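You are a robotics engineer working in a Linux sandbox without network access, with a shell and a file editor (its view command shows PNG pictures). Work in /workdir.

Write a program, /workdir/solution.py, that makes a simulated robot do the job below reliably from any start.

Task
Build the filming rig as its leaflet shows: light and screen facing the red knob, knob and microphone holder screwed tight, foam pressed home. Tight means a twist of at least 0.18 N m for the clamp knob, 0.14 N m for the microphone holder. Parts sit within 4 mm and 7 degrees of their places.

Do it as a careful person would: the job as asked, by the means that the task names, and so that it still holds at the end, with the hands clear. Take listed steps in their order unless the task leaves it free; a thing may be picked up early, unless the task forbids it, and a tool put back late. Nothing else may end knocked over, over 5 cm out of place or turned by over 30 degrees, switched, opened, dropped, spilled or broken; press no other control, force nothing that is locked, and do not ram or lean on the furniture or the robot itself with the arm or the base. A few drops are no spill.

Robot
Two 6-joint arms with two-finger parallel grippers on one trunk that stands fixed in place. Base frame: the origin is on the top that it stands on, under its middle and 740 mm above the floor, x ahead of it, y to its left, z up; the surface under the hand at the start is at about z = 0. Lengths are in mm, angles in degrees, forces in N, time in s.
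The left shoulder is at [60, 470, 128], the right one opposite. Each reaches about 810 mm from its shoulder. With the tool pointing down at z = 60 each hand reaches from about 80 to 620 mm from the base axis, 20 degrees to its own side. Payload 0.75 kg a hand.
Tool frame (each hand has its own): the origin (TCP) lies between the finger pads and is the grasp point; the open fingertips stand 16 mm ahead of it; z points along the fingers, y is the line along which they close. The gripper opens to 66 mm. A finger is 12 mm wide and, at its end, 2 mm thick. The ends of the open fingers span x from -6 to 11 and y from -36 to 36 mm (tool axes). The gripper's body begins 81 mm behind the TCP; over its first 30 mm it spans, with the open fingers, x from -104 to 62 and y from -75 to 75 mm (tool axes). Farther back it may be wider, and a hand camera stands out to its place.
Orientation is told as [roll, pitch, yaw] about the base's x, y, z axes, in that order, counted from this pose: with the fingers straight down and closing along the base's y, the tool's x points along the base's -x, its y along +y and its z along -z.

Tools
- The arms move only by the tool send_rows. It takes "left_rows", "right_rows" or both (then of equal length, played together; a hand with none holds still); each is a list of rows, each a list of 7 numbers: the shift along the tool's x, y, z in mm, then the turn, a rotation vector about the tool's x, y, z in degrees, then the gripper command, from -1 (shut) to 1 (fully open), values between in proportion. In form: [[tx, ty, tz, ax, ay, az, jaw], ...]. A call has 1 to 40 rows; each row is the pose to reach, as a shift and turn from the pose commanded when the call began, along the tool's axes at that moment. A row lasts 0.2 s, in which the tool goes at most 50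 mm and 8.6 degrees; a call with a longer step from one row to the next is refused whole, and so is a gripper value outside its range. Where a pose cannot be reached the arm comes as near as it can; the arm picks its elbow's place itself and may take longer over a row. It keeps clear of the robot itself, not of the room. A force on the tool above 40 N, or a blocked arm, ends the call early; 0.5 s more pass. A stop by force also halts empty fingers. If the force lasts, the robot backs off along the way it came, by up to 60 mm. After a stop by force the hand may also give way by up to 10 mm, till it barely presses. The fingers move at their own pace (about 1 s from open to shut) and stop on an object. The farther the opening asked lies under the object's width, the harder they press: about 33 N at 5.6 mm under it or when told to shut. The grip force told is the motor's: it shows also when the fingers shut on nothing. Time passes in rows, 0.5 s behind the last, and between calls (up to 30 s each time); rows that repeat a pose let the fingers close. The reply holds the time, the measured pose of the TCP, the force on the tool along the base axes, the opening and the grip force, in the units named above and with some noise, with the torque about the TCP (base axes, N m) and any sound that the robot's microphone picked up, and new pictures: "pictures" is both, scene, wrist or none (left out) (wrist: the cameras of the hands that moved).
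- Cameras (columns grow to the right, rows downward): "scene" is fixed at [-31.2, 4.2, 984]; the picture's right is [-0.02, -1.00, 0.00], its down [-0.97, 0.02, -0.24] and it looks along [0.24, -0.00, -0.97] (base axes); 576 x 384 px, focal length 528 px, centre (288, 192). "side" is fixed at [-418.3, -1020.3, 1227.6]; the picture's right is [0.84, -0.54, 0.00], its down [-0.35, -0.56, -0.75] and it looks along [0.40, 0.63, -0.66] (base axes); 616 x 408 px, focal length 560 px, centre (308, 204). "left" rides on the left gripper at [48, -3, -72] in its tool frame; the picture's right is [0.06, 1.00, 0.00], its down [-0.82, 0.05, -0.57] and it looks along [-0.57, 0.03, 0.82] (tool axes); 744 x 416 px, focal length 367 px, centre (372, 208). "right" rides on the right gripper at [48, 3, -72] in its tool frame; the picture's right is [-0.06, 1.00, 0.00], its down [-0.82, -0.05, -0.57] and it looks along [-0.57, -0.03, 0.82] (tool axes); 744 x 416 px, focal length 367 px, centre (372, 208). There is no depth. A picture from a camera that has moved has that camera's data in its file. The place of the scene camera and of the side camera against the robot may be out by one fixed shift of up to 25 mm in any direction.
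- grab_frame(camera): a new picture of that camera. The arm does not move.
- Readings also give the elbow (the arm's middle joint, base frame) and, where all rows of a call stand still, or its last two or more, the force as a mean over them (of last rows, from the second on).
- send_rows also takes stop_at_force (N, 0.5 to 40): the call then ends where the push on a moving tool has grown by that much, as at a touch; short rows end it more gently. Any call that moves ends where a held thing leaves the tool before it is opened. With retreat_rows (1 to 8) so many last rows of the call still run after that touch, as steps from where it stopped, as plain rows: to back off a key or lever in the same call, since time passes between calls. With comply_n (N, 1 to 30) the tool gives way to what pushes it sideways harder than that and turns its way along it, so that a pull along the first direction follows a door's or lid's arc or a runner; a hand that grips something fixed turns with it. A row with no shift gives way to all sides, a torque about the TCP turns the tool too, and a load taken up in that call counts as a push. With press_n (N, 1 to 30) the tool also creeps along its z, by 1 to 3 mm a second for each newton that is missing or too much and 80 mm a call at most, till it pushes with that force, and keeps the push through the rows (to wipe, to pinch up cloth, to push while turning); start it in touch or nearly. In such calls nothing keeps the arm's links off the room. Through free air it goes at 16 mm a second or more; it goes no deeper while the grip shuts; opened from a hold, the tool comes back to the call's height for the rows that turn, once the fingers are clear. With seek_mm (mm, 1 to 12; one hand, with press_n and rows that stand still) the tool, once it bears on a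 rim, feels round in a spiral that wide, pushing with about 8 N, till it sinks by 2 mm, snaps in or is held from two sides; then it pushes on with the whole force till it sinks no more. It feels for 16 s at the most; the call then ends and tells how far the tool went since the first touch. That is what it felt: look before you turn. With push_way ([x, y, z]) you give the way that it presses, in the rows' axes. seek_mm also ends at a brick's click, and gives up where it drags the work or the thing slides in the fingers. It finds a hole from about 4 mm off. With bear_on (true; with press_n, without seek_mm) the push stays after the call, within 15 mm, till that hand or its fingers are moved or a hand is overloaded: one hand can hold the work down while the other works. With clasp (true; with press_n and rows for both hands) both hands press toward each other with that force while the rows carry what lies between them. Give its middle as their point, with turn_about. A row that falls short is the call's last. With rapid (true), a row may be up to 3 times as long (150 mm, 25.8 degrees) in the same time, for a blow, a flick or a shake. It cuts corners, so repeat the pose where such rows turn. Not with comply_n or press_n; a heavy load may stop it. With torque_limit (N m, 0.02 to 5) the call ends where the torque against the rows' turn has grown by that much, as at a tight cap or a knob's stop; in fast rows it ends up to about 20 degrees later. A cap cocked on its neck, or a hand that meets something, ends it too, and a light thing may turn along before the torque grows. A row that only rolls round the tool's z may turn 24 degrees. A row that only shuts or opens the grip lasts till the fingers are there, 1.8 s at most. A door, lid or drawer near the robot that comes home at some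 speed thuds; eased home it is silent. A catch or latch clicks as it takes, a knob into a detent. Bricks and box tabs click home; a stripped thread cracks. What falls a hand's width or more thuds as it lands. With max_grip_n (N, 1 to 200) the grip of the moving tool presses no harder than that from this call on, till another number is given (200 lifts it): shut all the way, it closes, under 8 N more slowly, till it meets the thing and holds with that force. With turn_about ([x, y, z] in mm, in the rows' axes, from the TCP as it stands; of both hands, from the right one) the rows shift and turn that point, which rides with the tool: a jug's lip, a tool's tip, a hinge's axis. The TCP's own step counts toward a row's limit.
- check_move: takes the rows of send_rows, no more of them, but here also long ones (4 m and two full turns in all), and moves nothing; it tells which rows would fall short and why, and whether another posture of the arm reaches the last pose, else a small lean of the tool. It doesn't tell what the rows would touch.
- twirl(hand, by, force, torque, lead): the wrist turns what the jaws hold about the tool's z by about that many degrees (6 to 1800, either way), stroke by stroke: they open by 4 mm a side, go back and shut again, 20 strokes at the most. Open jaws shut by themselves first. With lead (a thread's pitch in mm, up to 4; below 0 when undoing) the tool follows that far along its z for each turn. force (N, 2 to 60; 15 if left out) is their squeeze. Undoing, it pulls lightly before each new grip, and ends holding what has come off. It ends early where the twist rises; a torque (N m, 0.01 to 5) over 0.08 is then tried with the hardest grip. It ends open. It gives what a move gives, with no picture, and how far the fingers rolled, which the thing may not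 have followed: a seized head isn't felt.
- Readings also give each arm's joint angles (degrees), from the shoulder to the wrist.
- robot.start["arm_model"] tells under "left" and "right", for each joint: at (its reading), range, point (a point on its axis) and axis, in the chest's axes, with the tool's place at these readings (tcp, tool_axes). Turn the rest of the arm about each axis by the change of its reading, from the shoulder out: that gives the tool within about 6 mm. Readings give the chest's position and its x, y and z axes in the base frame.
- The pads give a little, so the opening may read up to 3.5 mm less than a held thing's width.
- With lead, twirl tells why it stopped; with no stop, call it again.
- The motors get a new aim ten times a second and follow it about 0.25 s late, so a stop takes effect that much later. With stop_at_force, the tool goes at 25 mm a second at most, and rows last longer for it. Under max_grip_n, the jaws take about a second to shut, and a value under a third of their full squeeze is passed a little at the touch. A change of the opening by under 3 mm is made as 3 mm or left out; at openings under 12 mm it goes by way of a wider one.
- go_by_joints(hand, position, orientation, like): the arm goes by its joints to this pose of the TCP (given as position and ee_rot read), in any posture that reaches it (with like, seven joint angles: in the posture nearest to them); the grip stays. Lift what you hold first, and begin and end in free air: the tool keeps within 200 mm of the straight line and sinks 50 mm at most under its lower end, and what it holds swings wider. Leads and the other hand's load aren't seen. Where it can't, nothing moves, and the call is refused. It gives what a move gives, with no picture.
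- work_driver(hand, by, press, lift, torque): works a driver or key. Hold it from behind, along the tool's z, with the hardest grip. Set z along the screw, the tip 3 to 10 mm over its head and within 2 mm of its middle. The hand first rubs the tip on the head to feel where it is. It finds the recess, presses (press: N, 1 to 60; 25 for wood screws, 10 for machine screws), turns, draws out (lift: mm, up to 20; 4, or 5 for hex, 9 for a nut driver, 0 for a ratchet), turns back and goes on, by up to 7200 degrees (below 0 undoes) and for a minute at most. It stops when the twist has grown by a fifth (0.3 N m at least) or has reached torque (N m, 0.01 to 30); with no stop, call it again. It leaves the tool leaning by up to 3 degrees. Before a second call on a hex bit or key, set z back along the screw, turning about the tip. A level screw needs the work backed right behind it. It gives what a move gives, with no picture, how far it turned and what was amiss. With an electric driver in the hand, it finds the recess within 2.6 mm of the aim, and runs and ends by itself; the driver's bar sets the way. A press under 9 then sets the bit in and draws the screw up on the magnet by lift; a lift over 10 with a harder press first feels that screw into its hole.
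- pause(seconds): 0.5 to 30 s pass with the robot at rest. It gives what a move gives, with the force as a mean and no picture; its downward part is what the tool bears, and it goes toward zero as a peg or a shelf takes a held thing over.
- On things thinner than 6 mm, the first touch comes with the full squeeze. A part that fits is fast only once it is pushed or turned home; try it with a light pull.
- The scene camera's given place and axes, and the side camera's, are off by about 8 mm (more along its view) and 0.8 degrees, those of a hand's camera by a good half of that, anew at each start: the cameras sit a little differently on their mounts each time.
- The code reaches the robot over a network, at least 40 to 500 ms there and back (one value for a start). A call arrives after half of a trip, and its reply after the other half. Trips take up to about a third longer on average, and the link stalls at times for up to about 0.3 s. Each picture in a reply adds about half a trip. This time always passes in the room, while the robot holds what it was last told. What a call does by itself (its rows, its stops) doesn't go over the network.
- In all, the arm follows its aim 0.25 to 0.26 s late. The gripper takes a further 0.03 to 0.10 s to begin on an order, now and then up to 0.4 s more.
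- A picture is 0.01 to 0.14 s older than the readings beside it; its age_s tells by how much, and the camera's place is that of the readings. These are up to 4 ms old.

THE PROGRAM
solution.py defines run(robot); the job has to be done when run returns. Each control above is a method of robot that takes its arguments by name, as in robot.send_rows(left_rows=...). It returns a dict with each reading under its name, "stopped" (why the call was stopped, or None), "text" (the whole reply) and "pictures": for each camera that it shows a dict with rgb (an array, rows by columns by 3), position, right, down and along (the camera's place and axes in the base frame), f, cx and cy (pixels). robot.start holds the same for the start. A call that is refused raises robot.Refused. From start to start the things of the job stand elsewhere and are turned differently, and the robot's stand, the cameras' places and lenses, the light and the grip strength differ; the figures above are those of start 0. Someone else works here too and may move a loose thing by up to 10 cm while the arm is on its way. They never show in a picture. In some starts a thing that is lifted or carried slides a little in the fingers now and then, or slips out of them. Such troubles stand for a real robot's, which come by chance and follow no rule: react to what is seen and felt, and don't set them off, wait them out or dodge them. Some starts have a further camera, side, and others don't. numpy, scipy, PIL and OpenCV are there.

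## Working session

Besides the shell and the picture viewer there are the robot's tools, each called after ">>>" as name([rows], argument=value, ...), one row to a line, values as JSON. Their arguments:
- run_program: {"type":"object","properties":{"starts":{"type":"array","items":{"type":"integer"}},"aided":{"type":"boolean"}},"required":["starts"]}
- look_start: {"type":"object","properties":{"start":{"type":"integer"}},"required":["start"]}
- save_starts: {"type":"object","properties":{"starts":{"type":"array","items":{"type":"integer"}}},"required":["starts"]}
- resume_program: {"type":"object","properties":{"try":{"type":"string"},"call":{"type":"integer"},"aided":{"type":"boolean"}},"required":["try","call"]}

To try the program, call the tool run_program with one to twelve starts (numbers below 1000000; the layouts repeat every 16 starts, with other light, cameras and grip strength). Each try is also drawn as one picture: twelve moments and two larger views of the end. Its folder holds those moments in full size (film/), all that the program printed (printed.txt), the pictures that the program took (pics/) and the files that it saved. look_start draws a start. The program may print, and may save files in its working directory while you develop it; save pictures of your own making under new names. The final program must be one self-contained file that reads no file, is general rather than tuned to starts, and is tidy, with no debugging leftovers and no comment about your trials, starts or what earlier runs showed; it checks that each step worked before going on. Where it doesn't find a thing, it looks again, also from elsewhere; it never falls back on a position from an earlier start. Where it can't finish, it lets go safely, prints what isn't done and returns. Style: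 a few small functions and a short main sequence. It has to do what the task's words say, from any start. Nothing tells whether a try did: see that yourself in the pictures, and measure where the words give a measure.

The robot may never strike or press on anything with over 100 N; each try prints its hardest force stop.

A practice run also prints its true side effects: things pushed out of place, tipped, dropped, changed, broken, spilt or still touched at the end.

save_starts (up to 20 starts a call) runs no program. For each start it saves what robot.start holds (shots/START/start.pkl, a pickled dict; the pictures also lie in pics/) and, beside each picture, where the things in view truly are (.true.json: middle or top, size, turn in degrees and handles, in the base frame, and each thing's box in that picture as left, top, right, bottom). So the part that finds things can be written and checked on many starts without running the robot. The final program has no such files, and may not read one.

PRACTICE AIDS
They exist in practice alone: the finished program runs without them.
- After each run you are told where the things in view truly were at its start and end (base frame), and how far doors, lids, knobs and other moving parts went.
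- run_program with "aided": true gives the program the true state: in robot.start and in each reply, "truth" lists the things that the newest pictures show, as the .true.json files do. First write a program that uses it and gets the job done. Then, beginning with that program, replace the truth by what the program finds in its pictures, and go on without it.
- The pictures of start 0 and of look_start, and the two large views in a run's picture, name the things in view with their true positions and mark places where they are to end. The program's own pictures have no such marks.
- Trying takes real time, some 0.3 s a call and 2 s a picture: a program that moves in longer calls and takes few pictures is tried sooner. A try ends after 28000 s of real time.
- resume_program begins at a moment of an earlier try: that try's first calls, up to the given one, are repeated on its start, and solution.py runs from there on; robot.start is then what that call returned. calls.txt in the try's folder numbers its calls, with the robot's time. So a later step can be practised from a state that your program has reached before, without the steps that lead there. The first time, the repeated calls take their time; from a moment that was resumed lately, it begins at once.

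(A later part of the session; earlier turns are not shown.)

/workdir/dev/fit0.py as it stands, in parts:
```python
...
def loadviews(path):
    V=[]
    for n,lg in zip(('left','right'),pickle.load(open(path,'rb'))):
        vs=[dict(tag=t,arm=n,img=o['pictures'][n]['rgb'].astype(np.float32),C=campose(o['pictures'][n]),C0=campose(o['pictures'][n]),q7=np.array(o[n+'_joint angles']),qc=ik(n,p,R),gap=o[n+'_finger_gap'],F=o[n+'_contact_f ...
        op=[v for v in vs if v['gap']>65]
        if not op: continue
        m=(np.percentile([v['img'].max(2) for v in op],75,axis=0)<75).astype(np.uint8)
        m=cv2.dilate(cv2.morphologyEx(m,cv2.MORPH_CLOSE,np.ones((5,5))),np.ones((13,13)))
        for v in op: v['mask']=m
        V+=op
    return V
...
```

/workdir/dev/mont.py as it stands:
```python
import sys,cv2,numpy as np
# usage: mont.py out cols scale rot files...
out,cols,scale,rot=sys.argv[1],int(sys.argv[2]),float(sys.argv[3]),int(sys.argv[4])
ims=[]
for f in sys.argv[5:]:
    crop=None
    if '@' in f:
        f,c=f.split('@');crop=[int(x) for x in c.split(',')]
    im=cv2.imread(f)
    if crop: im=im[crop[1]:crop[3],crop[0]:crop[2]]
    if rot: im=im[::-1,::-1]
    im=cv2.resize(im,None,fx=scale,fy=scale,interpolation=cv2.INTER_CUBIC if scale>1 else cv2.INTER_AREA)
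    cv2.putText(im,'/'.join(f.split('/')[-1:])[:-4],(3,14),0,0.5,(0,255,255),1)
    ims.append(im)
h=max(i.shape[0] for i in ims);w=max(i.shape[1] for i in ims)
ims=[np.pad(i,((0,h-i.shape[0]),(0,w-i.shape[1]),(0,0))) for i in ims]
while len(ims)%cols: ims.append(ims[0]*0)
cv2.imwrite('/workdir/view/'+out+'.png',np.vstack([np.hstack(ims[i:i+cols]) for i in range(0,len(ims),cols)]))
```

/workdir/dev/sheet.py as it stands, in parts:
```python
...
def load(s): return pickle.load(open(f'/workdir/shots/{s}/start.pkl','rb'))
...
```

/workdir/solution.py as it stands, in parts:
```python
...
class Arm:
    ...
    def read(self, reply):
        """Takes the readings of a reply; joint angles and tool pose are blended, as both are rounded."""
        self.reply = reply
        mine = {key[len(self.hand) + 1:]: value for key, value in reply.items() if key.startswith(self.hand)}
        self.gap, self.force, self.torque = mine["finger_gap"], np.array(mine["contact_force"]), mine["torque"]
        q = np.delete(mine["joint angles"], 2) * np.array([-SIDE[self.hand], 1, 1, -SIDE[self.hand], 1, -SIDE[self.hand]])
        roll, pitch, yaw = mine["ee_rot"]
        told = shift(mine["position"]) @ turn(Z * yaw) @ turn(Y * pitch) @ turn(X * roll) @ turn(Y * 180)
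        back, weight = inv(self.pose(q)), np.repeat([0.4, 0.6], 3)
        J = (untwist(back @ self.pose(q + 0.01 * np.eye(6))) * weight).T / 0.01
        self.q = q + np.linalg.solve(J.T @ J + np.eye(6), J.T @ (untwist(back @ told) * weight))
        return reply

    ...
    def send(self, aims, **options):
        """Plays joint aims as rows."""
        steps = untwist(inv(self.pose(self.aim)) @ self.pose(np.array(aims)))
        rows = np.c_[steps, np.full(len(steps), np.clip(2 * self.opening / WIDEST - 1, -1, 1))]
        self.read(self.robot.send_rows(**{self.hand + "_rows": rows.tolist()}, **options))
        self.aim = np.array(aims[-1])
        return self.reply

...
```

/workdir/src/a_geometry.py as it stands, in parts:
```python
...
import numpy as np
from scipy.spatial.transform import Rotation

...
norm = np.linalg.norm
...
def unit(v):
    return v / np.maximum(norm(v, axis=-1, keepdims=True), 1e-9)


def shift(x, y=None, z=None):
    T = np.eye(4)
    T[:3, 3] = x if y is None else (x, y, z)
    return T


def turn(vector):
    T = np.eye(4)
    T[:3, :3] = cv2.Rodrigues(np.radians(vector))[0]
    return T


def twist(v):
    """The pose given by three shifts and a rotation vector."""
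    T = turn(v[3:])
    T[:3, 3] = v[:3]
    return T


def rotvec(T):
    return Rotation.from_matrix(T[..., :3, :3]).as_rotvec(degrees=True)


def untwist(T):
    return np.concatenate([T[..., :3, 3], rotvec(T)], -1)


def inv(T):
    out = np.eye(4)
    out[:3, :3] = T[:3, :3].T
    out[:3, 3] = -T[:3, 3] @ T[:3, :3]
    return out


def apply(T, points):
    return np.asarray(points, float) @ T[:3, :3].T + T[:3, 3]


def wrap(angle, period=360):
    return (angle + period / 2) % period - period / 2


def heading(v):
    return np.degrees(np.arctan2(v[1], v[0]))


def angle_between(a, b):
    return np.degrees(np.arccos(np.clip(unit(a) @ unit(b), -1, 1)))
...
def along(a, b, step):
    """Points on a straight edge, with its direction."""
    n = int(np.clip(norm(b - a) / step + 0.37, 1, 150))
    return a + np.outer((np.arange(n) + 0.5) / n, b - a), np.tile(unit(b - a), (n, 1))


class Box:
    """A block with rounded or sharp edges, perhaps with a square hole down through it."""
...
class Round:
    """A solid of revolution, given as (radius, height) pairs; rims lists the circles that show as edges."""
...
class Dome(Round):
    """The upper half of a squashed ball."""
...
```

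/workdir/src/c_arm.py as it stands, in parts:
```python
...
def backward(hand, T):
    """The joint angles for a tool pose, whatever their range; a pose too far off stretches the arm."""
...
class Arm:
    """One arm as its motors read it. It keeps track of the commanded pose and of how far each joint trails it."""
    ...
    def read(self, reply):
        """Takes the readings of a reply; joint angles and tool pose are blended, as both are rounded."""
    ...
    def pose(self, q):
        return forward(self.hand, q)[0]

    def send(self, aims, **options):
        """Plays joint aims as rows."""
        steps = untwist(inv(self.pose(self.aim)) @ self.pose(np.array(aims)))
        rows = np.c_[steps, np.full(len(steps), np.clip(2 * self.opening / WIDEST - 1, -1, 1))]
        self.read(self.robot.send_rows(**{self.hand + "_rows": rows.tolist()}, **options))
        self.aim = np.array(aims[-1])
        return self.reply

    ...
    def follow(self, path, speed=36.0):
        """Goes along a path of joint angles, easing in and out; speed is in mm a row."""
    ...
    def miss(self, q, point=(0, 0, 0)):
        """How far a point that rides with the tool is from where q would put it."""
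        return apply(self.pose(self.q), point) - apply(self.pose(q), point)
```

```bash
cd /workdir && cut -c1-700 runs/006_start5/printed.txt | sed 's/  */ /g' | head -40; python dev/mont.py m 3 0.8 1 $(ls runs/006_start5/pics/0[1-9]*_left.png runs/006_start5/pics/00[1-9]_left.png 2>/dev/null)
```

```text
{'stopped': None, 'text': 'every row is in reach', 'every row is in reach': '', 'truth': [{'name': 'filming rig base', 'centre': [244.0, -46.0, 22.0], 'size': [250.0, 160.0, 44.0], 'yaw': -17.0, 'tilt': 0, 'foot_top_z': [0.0, 44.0]}, {'name': 'square post', 'centre': [395.0, 157.0, 60.0], 'size': [16.0, 16.0, 95.0], 'yaw': -76.0, 'tilt': 0, 'foot_top_z': [12.0, 107.0]}, {'name': 'ring light', 'centre': [510.0, 236.0, 104.0], 'size': [146.0, 24.0, 171.0], 'yaw': -76.0, 'tilt': 0, 'foot_top_z': [18.0, 189.0]}, {'name': 'phone cradle', 'centre': [335.0, -429.0, 17.0], 'size': [50.0, 79.0, 34.0], 'yaw': 73.0, 'tilt': 0, 'foot_top_z': [0.0, 34.0]}, {'name': 'phone', 'centre': [446.0, 220.0, 47.0]
{'stopped': None, 'text': 'right hand would fall short: row 1 (row 1: the arm is stretched; short by 744.0 mm and 0.0 degrees; no clear posture reaches the last pose from here)', 'right hand would fall short': 'row 1 (row 1: the arm is stretched; short by 744.0 mm and 0.0 degrees; no clear posture reaches the last pose from here)', 'truth': [{'name': 'filming rig base', 'centre': [244.0, -46.0, 22.0], 'size': [250.0, 160.0, 44.0], 'yaw': -17.0, 'tilt': 0, 'foot_top_z': [0.0, 44.0]}, {'name': 'square post', 'centre': [395.0, 157.0, 60.0], 'size': [16.0, 16.0, 95.0], 'yaw': -76.0, 'tilt': 0, 'foot_top_z': [12.0, 107.0]}, {'name': 'ring light', 'centre': [510.0, 236.0, 104.0], 'size': [146.0, 2
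x 0 [-0.52 0.96 0. ] e [ 0.03 0.03 -0.05 0.2 -0.12 -0.41] held [ 0.19 0.59 0.48 -0. -0.14 0.33] tau [-0.78 -1.43 -1.39 -0.27 -0.18 0.02] 9.3
x 0 [-0.07 -0.71 0.47] e [ 0.1 -0.1 0.07 -0.29 0.11 0.37] held [ 0.1 0.69 0.41 0.29 -0.25 -0.04] tau [-0.42 -1.84 -1.76 -0.17 -0.3 -0.02] 11.7
x 0 [-0.29 0.74 -0.42] e [ 0.04 0.19 -0.21 0.09 0.12 -0.22] held [ 0.06 0.5 0.62 0.2 -0.37 0.18] tau [-0.21 -1.44 -1.26 -0.08 -0.09 -0.06] 14.1
x 0 [ 0.49 0.29 -1.46] e [ 0.05 0.14 0.07 -0.2 -0.24 0.47] held [ 0.02 0.36 0.56 0.4 -0.14 -0.29] tau [-0.08 -0.67 -0.05 0. 0.17 -0.02] 16.5
x 1 [-0.07 -0.76 0.98] e [-0.12 -0.19 0.11 0.21 0.07 -0.21] held [ 0.14 0.55 0.45 0.19 -0.21 -0.08] tau [-0.04 -1.07 -0.5 0.05 0.18 0.01] 18.9
x 1 [0.01 0.65 0.72] e [-0.02 -0.14 0.08 0.13 -0.27 -0.08] held [ 0.16 0.69 0.37 0.06 0.06 -0. ] tau [-0.33 -1.14 -1.14 -0.16 -0.16 -0.04] 21.3
x 0 [ 0.58 -0.89 -1.99] e [-0.06 0.33 -0.12 -0.12 0.29 -0.03] held [ 0.22 0.36 0.49 0.18 -0.24 0.03] tau [-0.32 -0.27 0.71 -0.13 0.52 -0.04] 23.8
x 0 [-0.85 -0.35 -0.27] e [ 0.03 -0.26 0.46 0.11 -0.43 -0.03] held [0.19 0.63 0.02 0.07 0.19 0.06] tau [-0.02 -1.62 -1.92 0.03 -0.51 0.01] 26.2
z 5 [-0.42 0.39 1.8 ] e [ 0.03 -0.34 0.18 0.09 -0.26 -0.03] held [0.19 0.7 0.31 0.09 0.02 0.06] tau [-0.72 -1.75 -1.44 -0.22 -0.07 0.03]
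z 10 [-0.8 0.09 1.7 ] e [ 0.05 -0.42 0.31 0.1 -0.32 -0.02] held [0.17 0.78 0.17 0.08 0.08 0.05] tau [-0.59 -1.51 -1.41 -0.22 -0.18 -0.04]
z 20 [-0.61 0.77 1.43] e [ 0.07 -0.27 0.14 0.09 -0.28 0.06] held [ 0.15 0.63 0.35 0.09 0.04 -0.02] tau [-0.22 -1.55 -1.45 -0.07 -0.17 0.01]
z 30 [-0.61 0.1 0.98] e [ 0.04 -0.26 0.21 0.09 -0.22 0.08] held [ 0.18 0.62 0.27 0.09 -0.02 -0.04] tau [-0.45 -1.66 -1.8 -0.11 -0.38 0. ]
b 1 [ 1.35 -0.06 9.51] e [-0.5 -0.24 -1.54 0.8 2.2 -0.74] held [-0.28 -1.79 -0.25 0.48 0.03 -0.23] tau [ 0.11 2. 1.26 -0.05 -0.17 0.02]
b 0 [-0.29 0.51 1.78] e [ 0.07 -0.25 0.04 -0.02 -0.1 0.07] held [ 0.15 0.61 0.45 0.2 -0.14 -0.03] tau [-0.08 -1.39 -1.32 0.02 -0.16 -0.01]
x 0 [ 1.11 -0.99 1.9 ] e [-0.45 -0.36 -0.01 0.27 -0.05 -0.02] held [ 0.38 0.74 0.39 -0.66 -0.05 0.33] tau [-0.28 -1.16 -1.36 -0.13 0.02 0.01] 41.5
x 0 [-0.2 -0.54 0.09] e [ 0.13 0.02 -0.04 -0.32 0.2 0.11] held [ 0.24 0.72 0.43 -0.35 -0.25 0.22] tau [-0.36 -0.73 -0.75 -0.14 0.19 0.02] 43.9
x 0 [-0.15 0.29 -0.25] e [-0.07 -0.22 0.29 0.22 -0.47 0. ] held [ 0.32 0.94 0.14 -0.57 0.21 0.22] tau [ 0.25 -1.11 -1.13 0.25 0.17 0.04] 46.3
x 0 [ 0.26 -0.16 -0.07] e [ 0.11 0.08 -0.07 -0.26 0.07 0.2 ] held [ 0.21 0.86 0.21 -0.3 0.14 0.02] tau [-0.15 -1.22 -1.35 -0.03 0.06 0.06] 48.7
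x 1 [-0.3 -0.44 0.68] e [-0.3 -0.12 -0.02 0.43 0.18 -0.77] held [ 0.51 0.97 0.22 -0.74 -0.04 0.79] tau [-0.37 -1.17 -1.25 -0.17 0.11 0. ] 51.1
x 1 [-0.19 0.63 -1.09] e [ 0.37 0.19 0.03 -0.41 -0.12 0.41] held [ 0.14 0.79 0.2 -0.32 0.08 0.38] tau [-0.29 -0.83 -1.08 -0.15 0.04 0.03] 53.5
x 0 [ 0.65 -0.54 1.1 ] e [-0.17 -0.07 -0.15 0.02 0.19 0.1 ] held [ 0.31 0.86 0.35 -0.35 -0.11 0.28] tau [-0.22 -0.95 -1.05 -0.05 0.15 0.02] 55.9
x 0 [ 0.12 0.26 -1.34] e [ 0.02 0.18 0.08 0.02 -0.22 0.09] held [ 0.29 0.68 0.26 -0.37 0.12 0.19] tau [-0.14 -1.11 -1.06 0.05 0.21 0.06] 58.3
z 5 [-0.63 0.39 -0.58] e [ 0.12 0.03 0.09 0.02 -0.07 -0. ] held [ 0.19 0.83 0.25 -0.37 -0.03 0.29] tau [ 0.07 -0.97 -1.22 0.1 -0.02 0.03]
z 10 [-0.48 0.46 -0.21] e [ 0.12 -0.01 0.06 0.02 -0.06 -0.01] held [ 0.19 0.87 0.29 -0.37 -0.04 0.29] tau [-0.14 -0.84 -1.25 -0.03 -0.1 0.05]
z 20 [-0.7 0.51 -0.56] e [ 0.16 0.01 0.11 0. -0.11 0.01] held [ 0.15 0.85 0.24 -0.35 0. 0.28] tau [-0.23 -1.07 -1.19 -0.02 0.09 0.06]
z 30 [-0.14 0.73 -0.12] e [ 0.14 0.05 -0.03 -0.01 -0.04 0. ] held [ 0.17 0.81 0.38 -0.34 -0.07 0.28] tau [-0.16 -1.1 -1.33 -0.01 -0.03 0.03]
b 1 [ 1.18 0.43 10.56] e [-0.66 -0.86 -1.34 1. 2.17 0.81] held [-0.03 -0.91 -0.6 -0.25 0.45 0.47] tau [ 0.1 1.85 1.67 -0.08 -0.2 -0.04]
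b 0 [-0.71 -0.04 -0.39] e [-0.1 -0.05 0.15 0.3 -0.07 0.1 ] held [ 0.41 0.91 0.2 -0.65 -0.03 0.18] tau [-0.28 -1.37 -1.54 -0.03 0.04 0.07]
[array([-0.45, -0.11]), array([-1.38, -0.16]), array([-1.79, -0.33]), array([-0.01, -0.06]), array([-0.29, -0.01]), array([0.01, 0. ])]
1.0999999999999943 [296.1, -302.8, 83.7] [0.1, 1.9, 29.9] ['stopped', 'text', 't', 'chest position', 'chest axes', 'truth', 'pictures']
 
```

View /workdir/view/m.png

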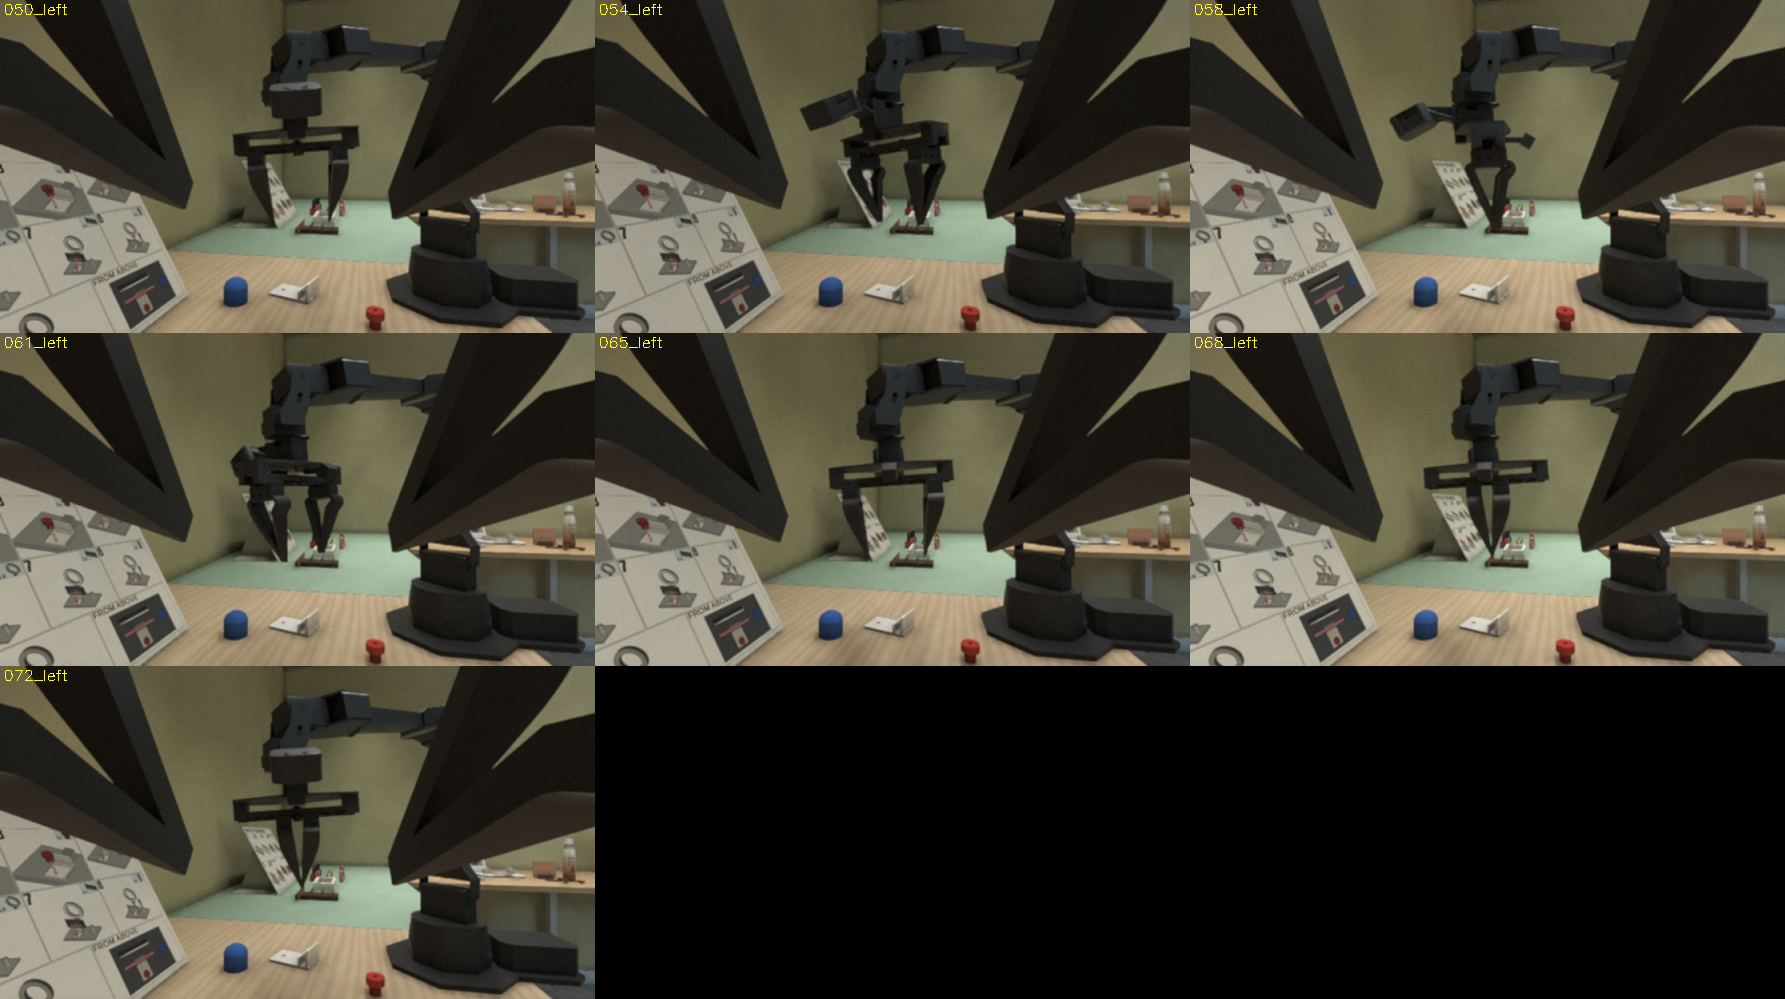

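```bash
cd /workdir && cat > dev/e6.py <<'EOF'
def jac(A):
    T=A.pose(A.q);d=A.pose(A.q+0.01*np.eye(6))
    return np.c_[(d[:,:3,3]-T[:3,3])/1000,np.radians(rotvec(d@inv(T)))]/np.radians(0.01)
def tau(A): return jac(A)@np.r_[A.force,A.torque]
def run(robot):
    np.set_printoptions(suppress=True,linewidth=200,precision=2)
    L,A=Arm(robot,'left'),Arm(robot,'right')
    D=turn(Y*180);log=[]
    L.follow([backward('left',shift(280,430,280)@D)])
    T=shift(250,-60,110)@turn(Z*30)@D
    A.follow([backward(A.hand,shift(0,0,30)@T),backward(A.hand,T)])
    q=backward(A.hand,T);up=backward(A.hand,shift(0,0,8)@T)-q
    back=up+np.where(up>0,1,-1)*np.array([1.0,2.0,1.3,1.1,1.1,1.0]);print(back)
    for ks in ((0.7,1,1,0.5,0.2,0.07,0,0),(1,1,1,0.6,0.3,0,0),(1,1,1,0,0,0)):
        print(ks)
        for i in range(5):
            A.send([q+back*k for k in ks])
            print(A.miss(q),'e',A.q-q,'tau',tau(A))
    for step in ([0,0,-0.3,0,0,0],[0,0,0,0,0,0.15]):
        print(step)
        A.read(robot.send_rows(right_rows=[[*(np.array(step)*k*10),1] for k in range(1,9)]));P=A.pose(A.q)
        for i in range(10):
            A.read(robot.send_rows(right_rows=[[*step,1]]*2));print(untwist(inv(P)@A.pose(A.q)),A.force,A.reply['right_position'],A.reply['right_joint angles'])
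    print(' '*3000)
EOF
cat src/a_geometry.py src/c_arm.py dev/e6.py > solution.py
```

```text
(no output)
```

>>> run_program(starts=[5], aided=true)

```text
start 5: the program ran to its end; ended at 69 s after 39 calls; force stops 0; side effects: none; picture: runs/007_start5/film.png
truly, at the start (base frame, mm): filming rig base middle [244.0, -46.0, 22.0], turned -17.0 degrees; square post middle [395.0, 157.0, 60.0], turned -76.0 degrees; ring light middle [510.0, 236.0, 104.0], turned -76.0 degrees; phone cradle middle [335.0, -429.0, 17.0], turned 73.0 degrees; phone middle [446.0, 220.0, 47.0], turned -76.0 degrees; microphone middle [209.0, 176.0, 45.0], turned -174.0 degrees; clamp knob middle [199.0, -340.0, 13.0], turned -170.0 degrees; microphone holder middle [445.0, -130.0, 14.0], turned 45.0 degrees; foam cover middle [431.0, -383.0, 21.0], turned -78.0 degrees; leaflet middle [618.0, -175.0, 133.0], turned -90.0 degrees; parts board middle [446.0, 220.0, 20.0], turned -76.0 degrees
truly, at the end (base frame, mm): filming rig base middle [244.0, -46.0, 22.0], turned -17.0 degrees; square post middle [395.0, 157.0, 60.0], turned -76.0 degrees; ring light middle [510.0, 236.0, 104.0], turned -76.0 degrees; phone cradle middle [335.0, -429.0, 17.0], turned 73.0 degrees; phone middle [446.0, 220.0, 47.0], turned -76.0 degrees; microphone middle [209.0, 176.0, 45.0], turned -174.0 degrees; clamp knob middle [199.0, -340.0, 13.0], turned -170.0 degrees; microphone holder middle [445.0, -130.0, 14.0], turned 45.0 degrees; foam cover middle [431.0, -383.0, 21.0], turned -78.0 degrees; parts board middle [446.0, 220.0, 20.0], turned -76.0 degrees; leaflet middle [618.0, -175.0, 133.0], turned -90.0 degrees
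```

```bash
cd /workdir && cut -c1-300 runs/007_start5/printed.txt | sed 's/  */ /g' | head -50
```

```text
[-1. -2.39 -2.27 1.1 2.46 -1. ]
(0.7, 1, 1, 0.5, 0.2, 0.07, 0, 0)
[2.22 1.3 7.1 ] e [-0.02 -0.49 -0.63 -0.39 0.3 0.27] tau [-0.74 -1.51 -1.56 -0.27 -0.27 0.02]
[2.1 0.18 5.9 ] e [-0.24 -0.59 -0.25 0.03 0.08 -0.11] tau [-0.41 -1.75 -1.93 -0.2 -0.43 -0.03]
[1.73 1.01 5.81] e [-0.01 -0.39 -0.53 -0.31 0.29 0.26] tau [-0.18 -0.99 -0.45 -0.06 0.17 -0.06]
[2.13 1.13 6.1 ] e [-0.02 -0.38 -0.6 -0.39 0.31 0.17] tau [-0.17 -1.44 -0.77 -0.02 0.18 -0.03]
[2.2 0.21 7.06] e [-0.15 -0.61 -0.43 -0.21 0.32 -0.03] tau [-0.34 -2.08 -1.94 -0.11 -0.27 -0.01]
(1, 1, 1, 0.6, 0.3, 0, 0)
[2.25 0.47 6.77] e [-0.18 -0.42 -0.68 -0.12 0.58 0.06] tau [ 0.25 -1.93 -1.85 0.13 -0.3 -0. ]
[2.46 0.69 7.51] e [-0.2 -0.47 -0.74 -0.11 0.58 -0.22] tau [-0.53 -1.51 -1.39 -0.15 -0.15 0.02]
[1.8 0.98 5.31] e [-0.02 -0.38 -0.45 -0.32 0.17 0.06] tau [-0.13 -1.05 -0.52 -0.02 0.11 0. ]
[1.81 0.44 6.92] e [-0.11 -0.58 -0.47 -0.17 0.35 -0.02] tau [-0.31 -1.23 -1.06 -0.07 -0.04 -0.01]
[2.2 0.81 6.21] e [-0.04 -0.5 -0.44 -0.39 0.17 0.16] tau [ 0.12 -1.24 -0.92 0.09 -0.04 0. ]
(1, 1, 1, 0, 0, 0)
[1.69 0.28 6.45] e [-0.06 -0.82 -0. -0.29 -0.22 0.08] tau [-0.18 -1.49 -1.1 -0.02 0.06 0.01]
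[1.7 2.02 7.1 ] e [ 0.04 -0.38 -0.81 -0.3 0.41 0.28] tau [-0.08 -1.5 -1.4 0.04 -0.15 -0.01]
[1.53 1.89 7.39] e [ 0. -0.4 -0.84 -0.18 0.5 0.16] tau [-0.4 -1.78 -1.68 -0.12 -0.23 -0.02]
[2.18 0.63 5.71] e [-0.13 -0.56 -0.26 -0.2 -0.03 -0.02] tau [-0.04 -1.22 -1.72 0.04 -0.54 0. ]
[1.91 1.07 7.31] e [-0.03 -0.57 -0.54 -0.31 0.28 0.08] tau [ 0.07 -1.3 -1.45 0.07 -0.3 -0.02]
[0, 0, -0.3, 0, 0, 0]
[-0. -0. -0.09 -0. -0.01 0. ] [-2.3 -5.9 -5.4] [250.3, -62.1, 127.0] [65.1, 20.2, 0.0, 81.8, -0.3, 78.8, 35.3]
[-0. -0. -0.09 -0. -0.01 0. ] [-2.5 -5.2 -4.4] [250.3, -62.1, 127.0] [65.1, 20.2, 0.0, 81.8, -0.3, 78.8, 35.3]
[-0.62 0.3 -1.51 -0.04 -0.09 0. ] [-1.9 -6.8 -4.3] [250.7, -61.5, 128.4] [65.1, 20.2, 0.0, 81.5, -0.3, 79.0, 35.3]
[-0.47 0.25 -1.53 -0.01 -0.04 0. ] [-1.6 -5.8 -4.5] [250.6, -61.6, 128.4] [65.1, 20.2, 0.0, 81.5, -0.3, 79.1, 35.3]
[-0.47 0.25 -1.53 -0.01 -0.04 0. ] [-2. -4.7 -3.7] [250.6, -61.6, 128.4] [65.1, 20.2, 0.0, 81.5, -0.3, 79.1, 35.3]
[-0.47 0.25 -1.53 -0.01 -0.04 0. ] [-1.9 -4.7 -4.3] [250.6, -61.6, 128.4] [65.1, 20.2, 0.0, 81.5, -0.3, 79.1, 35.3]
[-0.1 0. -1.52 0.06 0.05 -0. ] [-1.4 -5.6 -5.3] [250.4, -62.0, 128.4] [65.1, 20.2, 0.0, 81.5, -0.3, 79.2, 35.3]
[-0.1 0. -1.52 0.06 0.05 -0. ] [-1.1 -4.6 -4.7] [250.4, -62.0, 128.4] [65.1, 20.2, 0.0, 81.5, -0.3, 79.2, 35.3]
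[-0.1 0. -1.52 0.06 0.05 -0. ] [-2.2 -4. -3.7] [250.4, -62.0, 128.4] [65.1, 20.2, 0.0, 81.5, -0.3, 79.2, 35.3]
[-0.1 0. -1.52 0.06 0.05 -0. ] [-2.7 -4.8 -4.3] [250.4, -62.0, 128.4] [65.1, 20.2, 0.0, 81.5, -0.3, 79.2, 35.3]
[0, 0, 0, 0, 0, 0.15]
[ 0. -0. -0.09 -0.01 -0. 0.4 ] [-1.1 -2.7 -3.6] [250.6, -61.4, 130.1] [65.1, 20.2, 0.0, 81.2, -0.3, 79.4, 47.3]
[ 0. -0. -0.09 -0.01 -0. 0.4 ] [-0.8 -2.4 -2.6] [250.6, -61.4, 130.1] [65.1, 20.2, 0.0, 81.2, -0.3, 79.4, 47.3]
[ 0. -0. -0.09 -0.01 -0. 0.4 ] [-0.8 -2. -2.3] [250.6, -61.4, 130.1] [65.1, 20.2, 0.0, 81.2, -0.3, 79.4, 47.3]
[-0.01 -0.01 -0.09 -0.01 0. 0.73] [ 0. -1.8 -3.1] [250.6, -61.4, 130.1] [65.1, 20.2, 0.0, 81.2, -0.3, 79.4, 47.6]
[-0.01 -0.01 -0.09 -0.01 0. 0.73] [-0.2 -1.8 -3.2] [250.6, -61.4, 130.1] [65.1, 20.2, 0.0, 81.2, -0.3, 79.4, 47.6]
[-0.01 -0.01 -0.09 -0.01 0. 1.03] [-1.2 -1.2 -3.7] [250.6, -61.4, 130.1] [65.1, 20.2, 0.0, 81.2, -0.3, 79.4, 47.9]
[-0.01 -0.01 -0.09 -0.01 0. 1.03] [-0.8 -1.8 -2.9] [250.6, -61.4, 130.1] [65.1, 20.2, 0.0, 81.2, -0.3, 79.4, 47.9]
[-0.01 -0.01 -0.09 -0.01 0. 1.03] [-0.5 -2.2 -3.3] [250.6, -61.4, 130.1] [65.1, 20.2, 0.0, 81.2, -0.3, 79.4, 47.9]
[-0.03 0.07 -0.09 -0.02 -0. 1.43] [ 0.4 -2.9 -3.3] [250.6, -61.3, 130.1] [65.1, 20.2, 0.0, 81.2, -0.3, 79.4, 48.3]
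[-0.03 0.07 -0.09 -0.02 -0. 1.43] [-0.8 -2.7 -2.9] [250.6, -61.3, 130.1] [65.1, 20.2, 0.0, 81.2, -0.3, 79.4, 48.3]
 
```

```bash
cd /workdir
python - <<'EOF'
import re
s=open('/workdir/src/a_geometry.py').read()
s=s.replace("from scipy.spatial.transform import Rotation","from scipy.spatial import ConvexHull\nfrom scipy.spatial.distance import cdist\nfrom scipy.spatial.transform import Rotation")
s=s.replace('''def apply(T, points):
    return np.asarray(points, float) @ T[:3, :3].T + T[:3, 3]
''','''def apply(T, points):
    """Moves points by one pose, or by each pose of a stack."""
    if T.ndim > 2:
        return points @ T[:, :3, :3].transpose(0, 2, 1) + T[:, None, :3, 3]
    return np.asarray(points, float) @ T[:3, :3].T + T[:3, 3]


def adjoint(T):
    """Tells a small twist, given in the axes of T, in the outer axes."""
    A = np.kron(np.eye(2), T[:3, :3])
    A[:3, 3:] = np.radians(np.cross(T[:3, 3], T[:3, :3].T).T)
    return A
''')
s=s.replace('''    return np.degrees(np.arctan2(v[1], v[0]))''','''    return np.degrees(np.arctan2(v[..., 1], v[..., 0]))''')
s=s.rstrip()+'''


class Hull:
    """A convex solid round some corners; lines lists the edges that show well."""

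    def __init__(self, corners, lines=()):
        self.planes, self.lines, self.middle = ConvexHull(corners).equations, lines, np.mean(corners, 0)

    def edges(self, eye, step):
        for a, b in self.lines:
            points, ways = along(a, b, step)
            out = unit(np.cross(b - a, a - eye))
            yield points, ways, np.tile(out * np.sign(out @ (a - self.middle)), (len(points), 1))

    def hides(self, points, eye, skin):
        rate = (eye - points) @ self.planes[:, :3].T + 1e-12
        crossing = (skin - self.planes[:, 3] - points @ self.planes[:, :3].T) / rate
        return np.where(rate < 0, crossing, 0).max(1) < np.where(rate > 0, crossing, 1).min(1)


class Balls:
    """A rough solid made of balls, given as rows of centre and radius."""

    def __init__(self, rows):
        self.centres, self.radii = rows[:, :3], rows[:, 3]

    def hides(self, points, eye, skin):
        to = self.centres - eye
        nearest = np.clip(unit(points - eye) @ to.T, 0, norm(points - eye, axis=1)[:, None])
        square = (to ** 2).sum(1) - 2 * nearest * (unit(points - eye) @ to.T) + nearest ** 2
        return ((square < (self.radii + skin) ** 2) & (norm(to, axis=1) > self.radii + 40)).any(1)

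    def distance(self, points):
        return (cdist(points, self.centres) - self.radii).min(1)


def rod(a, b, radius, count):
    """A row of balls."""
    return np.c_[np.linspace(a, b, count), np.full(count, radius)]


'''
open('/workdir/src/a_geometry.py','w').write(s)
EOF
cat > src/b_models.py <<'EOF'
# ---------------------------------------------------------------- the things and the robot's body

def square(half, x=0, y=0):
    return (x - half, x + half), (y - half, y + half)


DECK = 15.3
SOLIDS = {
    "base": [Box((-125, 125), (-80, 80), (0, DECK), 3.5),
             Box(*square(12.4, -30, 48), (DECK, 43.6), wall=2.5),
             Round([(3, DECK), (3, 33.3)], frame=shift(-30, -52, 0)),
             Round([(3, DECK), (3, 25.3)], frame=shift(92, 0, 0)),
             Box((-59, -56), (-55, 5), (DECK, 18)),
             Box((-4, -1), (-55, 5), (DECK, 18))],
    "board": [Box(*square(95), (0, 12), 2),
              Box(*square(14, 50, -65), (12, 34)),
              Box((-40, 40), (5.2, 13), (12, 27)),
              Box((-40, 40), (-13, -5.2), (12, 27)),
              Box(*square(8, 0, 65), (12, 40)),
              Round([(14.5, 12), (14.5, 34)], [(14.5, 12), (14.5, 34), (10.5, 34)], frame=shift(-45, -62, 0))],
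    "leaflet": [Box((-210, 210), (0, 3), (0, 297), 1)],
    "cradle": [Box((-25, 25), (-16.5, 61.7), (0, 5.5)),
               Box((-25, 25), (42.2, 46), (5, 19.3)),
               Box((-25, 25), (57.5, 61.7), (5, 34)),
               Round([(3.55, 0), (3.55, 5.5)])],
    "knob": [Round([(8.8, 0), (8.8, 15)]),
             Round([(13.5, 15), (13.5, 26)], [(13.5, 15), (13.5, 26), (3, 26)])],
    "holder": [Round([(11.75, 0), (11.75, 41.3)], [(11.75, 0)]),
               Round([(14.5, 41.3), (14.5, 64)], [(14.5, 41.3), (14.5, 64)])],
    "post": [Box(*square(8), (0, 95))],
    "ring": [Round([(72.5, -10), (72.5, 10)], [(r, y) for r in (72.5, 49.6) for y in (-10, -6, 10)], 49.6,
                   shift(0, 0, 98) @ turn(X * -90)),
             Box(*square(11.9), (0, 28))],
    "phone": [Box((-72, 72), (-4.5, 4.5), (0, 70), 3.3)],
    "microphone": [Round([(10, 0), (10, 60)], [(10, 0)]),
                   Round([(17, 60), (17, 63)]),
                   Round([(13, 63), (13, 76)], [(13, 63)]),
                   Dome(13, 76, 89)],
    "foam": [Round([(21, 0), (21, 25.5)], [(21, 0)]), Dome(21, 25.5, 42)],
}

FINGER = np.array([[8.6, 0, 15.4], [-1.2, 0, 15.5], [8.6, 1.85, 15.4], [-1.2, 1.85, 15.5],
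                   [19, 5.1, -36], [-19.8, 5.1, -36], [19, 24.5, -36], [-19.8, 24.5, -36]])
KNUCKLE = np.array(list(itertools.product((-25, 25), (5, 28), (-38, -81))), float)
FINGER_BALLS = np.vstack([rod(a, b, 0.5, 11) for a, b in zip(FINGER[:4], FINGER[4:])]
                         + [rod((x, 16, -46), (x, 16, -72), 12.5, 3) for x in (-13, 13)])
HAND_BALLS = np.vstack([rod((x, -62, -96), (x, 62, -96), 17, 8) for x in (-14, 14)]
                       + [rod((-5, 0, -130), (0, 0, -215), 33, 4), rod((-78, -12, -118), (-78, 12, -118), 30, 2),
                          rod((-45, 0, -130), (-45, 0, -130), 18, 1), rod((35, 0, -92), (52, 0, -83), 12, 2)])
STAND = np.vstack([rod((0, 0, 5), (0, 0, 20), 58, 2), rod((0, 0, 70), (-110, 0, 620), 36, 20)]
                  + [rod((60, y, -30), (60, y, 30), r, n) for y in (-470, 470) for r, n in ((115, 1), (85, 2))])


def finger_solids(gap):
    solids = []
    for side in (1, -1):
        c, knuckle = [(corners + Y * gap / 2) * [1, side, 1] for corners in (FINGER, KNUCKLE)]
        solids += [Hull(c, [(c[0], c[1]), (c[1], c[5]), (c[2], 0.2 * c[2] + 0.8 * c[6])]), Hull(knuckle)]
    return solids


def finger_balls(gap):
    return np.vstack([(FINGER_BALLS + [0, gap / 2, 0, 0]) * [1, side, 1, 1] for side in (1, -1)])


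EOF
cat > src/c_arm.py <<'EOF'
# ---------------------------------------------------------------- arms

SIDE = {"left": 1, "right": -1}
UPPER_ARM, UPPER_BEND, FOREARM, TOOL = 305.89, 11.225, 300.0, 199.75
JOINT_RANGE = np.array([[-170, -95, 28, -160, 16, -168], [170, 66, 165, 160, 121, 168]])
FRICTION = np.array([0.25, 0.9, 0.45, 0.2, 0.2, 0.2])
SAG = np.array([0, -0.5, 0, 0, -0.1, 0])
WIDEST = 66.0


def forward(q):
    """Tool poses and elbow places, from the shoulder, for joint angles (one set or many)."""
    waist, upper, fore = np.radians([q[..., 0], q[..., 1] + UPPER_BEND, q[..., 1] + q[..., 2]])

    def link(lean):
        return np.stack([np.sin(lean) * np.cos(waist), np.sin(lean) * np.sin(waist), np.cos(lean)], -1)

    T = np.zeros(q.shape[:-1] + (4, 4)) + np.eye(4)
    T[..., :3, :3] = (Rotation.from_euler("ZY", np.stack([waist, fore], -1)).as_matrix()
                      @ Rotation.from_euler("ZYZ", q[..., 3:], degrees=True).as_matrix())
    T[..., :3, 3] = UPPER_ARM * link(upper) + FOREARM * link(fore) + TOOL * T[..., :3, 2]
    return T, UPPER_ARM * link(upper)


def backward(T):
    """The joint angles for tool poses, whatever their range; a pose too far off stretches the arm."""
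    wrist = T[..., :3, 3] - TOOL * T[..., :3, 2]
    bend = np.arccos(np.clip(((wrist ** 2).sum(-1) - UPPER_ARM ** 2 - FOREARM ** 2) / (2 * UPPER_ARM * FOREARM), -1, 1))
    upper = (np.arctan2(norm(wrist[..., :2], axis=-1), wrist[..., 2])
             - np.arctan2(FOREARM * np.sin(bend), UPPER_ARM + FOREARM * np.cos(bend)))
    waist = np.arctan2(wrist[..., 1], wrist[..., 0])
    M = Rotation.from_euler("ZY", np.stack([waist, upper + bend], -1)).inv().as_matrix() @ T[..., :3, :3]
    angles = [waist, upper, bend, np.arctan2(M[..., 1, 2], M[..., 0, 2]), np.arccos(np.clip(M[..., 2, 2], -1, 1)),
              np.arctan2(M[..., 2, 1], -M[..., 2, 0])]
    return np.degrees(np.stack(angles, -1)) + [0, -UPPER_BEND, UPPER_BEND, 0, 0, 0]


def spare_range(q):
    """How many degrees are left to the nearest end of a joint's range."""
    return np.minimum(q - JOINT_RANGE[0], JOINT_RANGE[1] - q).min(-1)


def resample(path, step):
    """Joint angles along a path, with the way gone so far (a degree of the tool's turn counts as 5.5 mm)."""
    dense = np.vstack([np.linspace(a, b, 30) for a, b in zip(path, path[1:])])
    T = forward(dense)[0]
    moves = untwist(np.linalg.inv(T[:-1]) @ T[1:])
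    gone = np.r_[0, np.cumsum(np.maximum(norm(moves[:, :3], axis=1), 5.5 * norm(moves[:, 3:], axis=1)) + 1e-9)]
    marks = np.linspace(0, gone[-1], int(gone[-1] / step) + 2)
    return np.array([np.interp(marks, gone, joint) for joint in dense.T]).T


class Arm:
    """One arm as its motors read it: q are the joint angles, aim is what they were last told."""

    def __init__(self, robot, name):
        self.robot, self.name = robot, name
        self.shoulder = shift(60, 470 * SIDE[name], 128)
        self.read(robot.start)
        self.aim, self.opening = self.q + SAG, self.gap

    def read(self, reply):
        """Takes the readings of a reply; joint angles and tool pose are blended, as both are rounded."""
        self.reply, flip = reply, -SIDE[self.name]
        mine = {key[len(self.name) + 1:]: value for key, value in reply.items() if key.startswith(self.name)}
        self.gap, self.force, self.torque = mine["finger_gap"], np.array(mine["contact_force"]), mine["torque"]
        q = np.delete(mine["joint angles"], 2) * [flip, 1, 1, flip, 1, flip]
        roll, pitch, yaw = mine["ee_rot"]
        told = shift(mine["position"]) @ turn(Z * yaw) @ turn(Y * pitch) @ turn(X * roll) @ turn(Y * 180)
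        back, weight = inv(forward(q)[0]), np.repeat([0.4, 0.6], 3)
        J = (untwist(back @ forward(q + 0.01 * np.eye(6))[0]) * weight).T / 0.01
        self.q = q + np.linalg.solve(J.T @ J + np.eye(6), J.T @ (untwist(back @ inv(self.shoulder) @ told) * weight))

    def take(self, reply):
        """Reads the reply to a move. The aim can't lie farther from the joints than their friction allows."""
        self.read(reply)
        self.aim = np.clip(self.aim, self.q + SAG - 2 * FRICTION, self.q + SAG + 2 * FRICTION)
        return reply

    def send(self, aims, **options):
        """Plays joint aims as rows."""
        steps = untwist(inv(forward(self.aim)[0]) @ forward(np.array(aims))[0])
        rows = np.c_[steps, np.full(len(steps), np.clip(2 * self.opening / WIDEST - 1, -1, 1))]
        reply = self.robot.send_rows(**{self.name + "_rows": rows.tolist()}, **options)
        self.aim = np.array(aims[-1])
        return self.take(reply)

    def grip(self, opening, **options):
        self.opening = opening
        return self.send([self.aim] * 2, **options)

    def follow(self, path, speed=32, **options):
        """Goes along a path of joint angles, easing in and out and leading each joint by its friction."""
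        fine = resample([self.q, *path], speed / 6)
        last = len(fine) - 1
        ramp = [k for k in (1, 3, 7) if k < last]
        marks = sorted({*ramp, *range(7, last - 7, 6), *(last - k for k in ramp), last})
        aims = fine[marks] + SAG + FRICTION * np.tanh((fine[marks] - fine[np.array(marks) - 1]) * 800 / speed)
        for first in range(0, len(aims), 40):
            if self.send(aims[first:first + 40], **options)["stopped"]:
                return False
        return True


EOF
cat > dev/handfit.py <<'EOF'
import pickle,sys
exec(''.join(open(f'/workdir/src/{f}.py').read() for f in ('a_geometry','b_models','c_arm')))
log=pickle.load(open('/workdir/runs/006_start5/log.pkl','rb'))
from scipy.optimize import minimize
def cam(c):
    T=np.eye(4);T[:3,:3]=Rotation.from_matrix(np.array([c['right'],c['down'],c['along']]).T).as_matrix();T[:3,3]=c['position'];return T
def proj(P,C):
    q=apply(inv(C),P);return q[:,:2]/q[:,2:]*366.7+[371.5,207.5],q[:,2]
def tool(q,x): return shift(60,-470,128)@forward(q*[1,1,1,1,1,0])[0]@twist(x)@turn(Z*q[5])
dark=[cv2.GaussianBlur((c['rgb'].max(2)<55).astype(np.float32),(0,0),2) for _,_,_,c in log]
def cost(x):
    s=0
    for (q,_,g,c),d in zip(log,dark):
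        P=np.vstack([finger_balls(g)[:,:3]*[.8,1,1],rod((0,-73,-108),(0,73,-108),1,20)[:,:3],rod((0,-73,-84),(0,73,-84),1,20)[:,:3]])
        uv=proj(apply(tool(q,x),P),cam(c))[0].astype(np.float32);s+=cv2.remap(d,uv[None,:,0],uv[None,:,1],1).mean()
    return -s
rng=np.random.default_rng(0);x=np.zeros(6)
for sd in (12,8,4,2,1,.5):
    c=[x]+[x+rng.normal(size=6)*sd*[1,1,1,.2,.2,.2] if 0 else x+rng.normal(size=6)*sd*np.array([1,1,1,.2,.2,.2]) for _ in range(300)];x=min(c,key=cost)
print(x,cost(x));ims=[]
for q,_,g,c in log[:6]:
    S=2.6;im=cv2.resize(np.clip(c['rgb'][...,::-1]*1.8,0,255).astype(np.uint8),None,fx=S,fy=S,interpolation=cv2.INTER_CUBIC)
    B=np.vstack([finger_balls(g),HAND_BALLS]);uv,z=proj(apply(tool(q,x),B[:,:3]),cam(c))
    for p,r in zip(uv,B[:,3]*366.7/z): cv2.circle(im,tuple(((p+.5)*S).astype(int)),int(r*S),(0,255,255),1)
    ims.append(im[int(110*S):int(400*S),int(270*S):int(510*S)][::-1,::-1])
cv2.imwrite('/workdir/view/m.png',np.vstack([np.hstack(ims[:3]),np.hstack(ims[3:6])]))
EOF
python dev/handfit.py
```

```text
[ -8.46389427   9.88832829 -18.68580853  -6.87213474  -0.1376064
  -0.12278862] -5.269021
```

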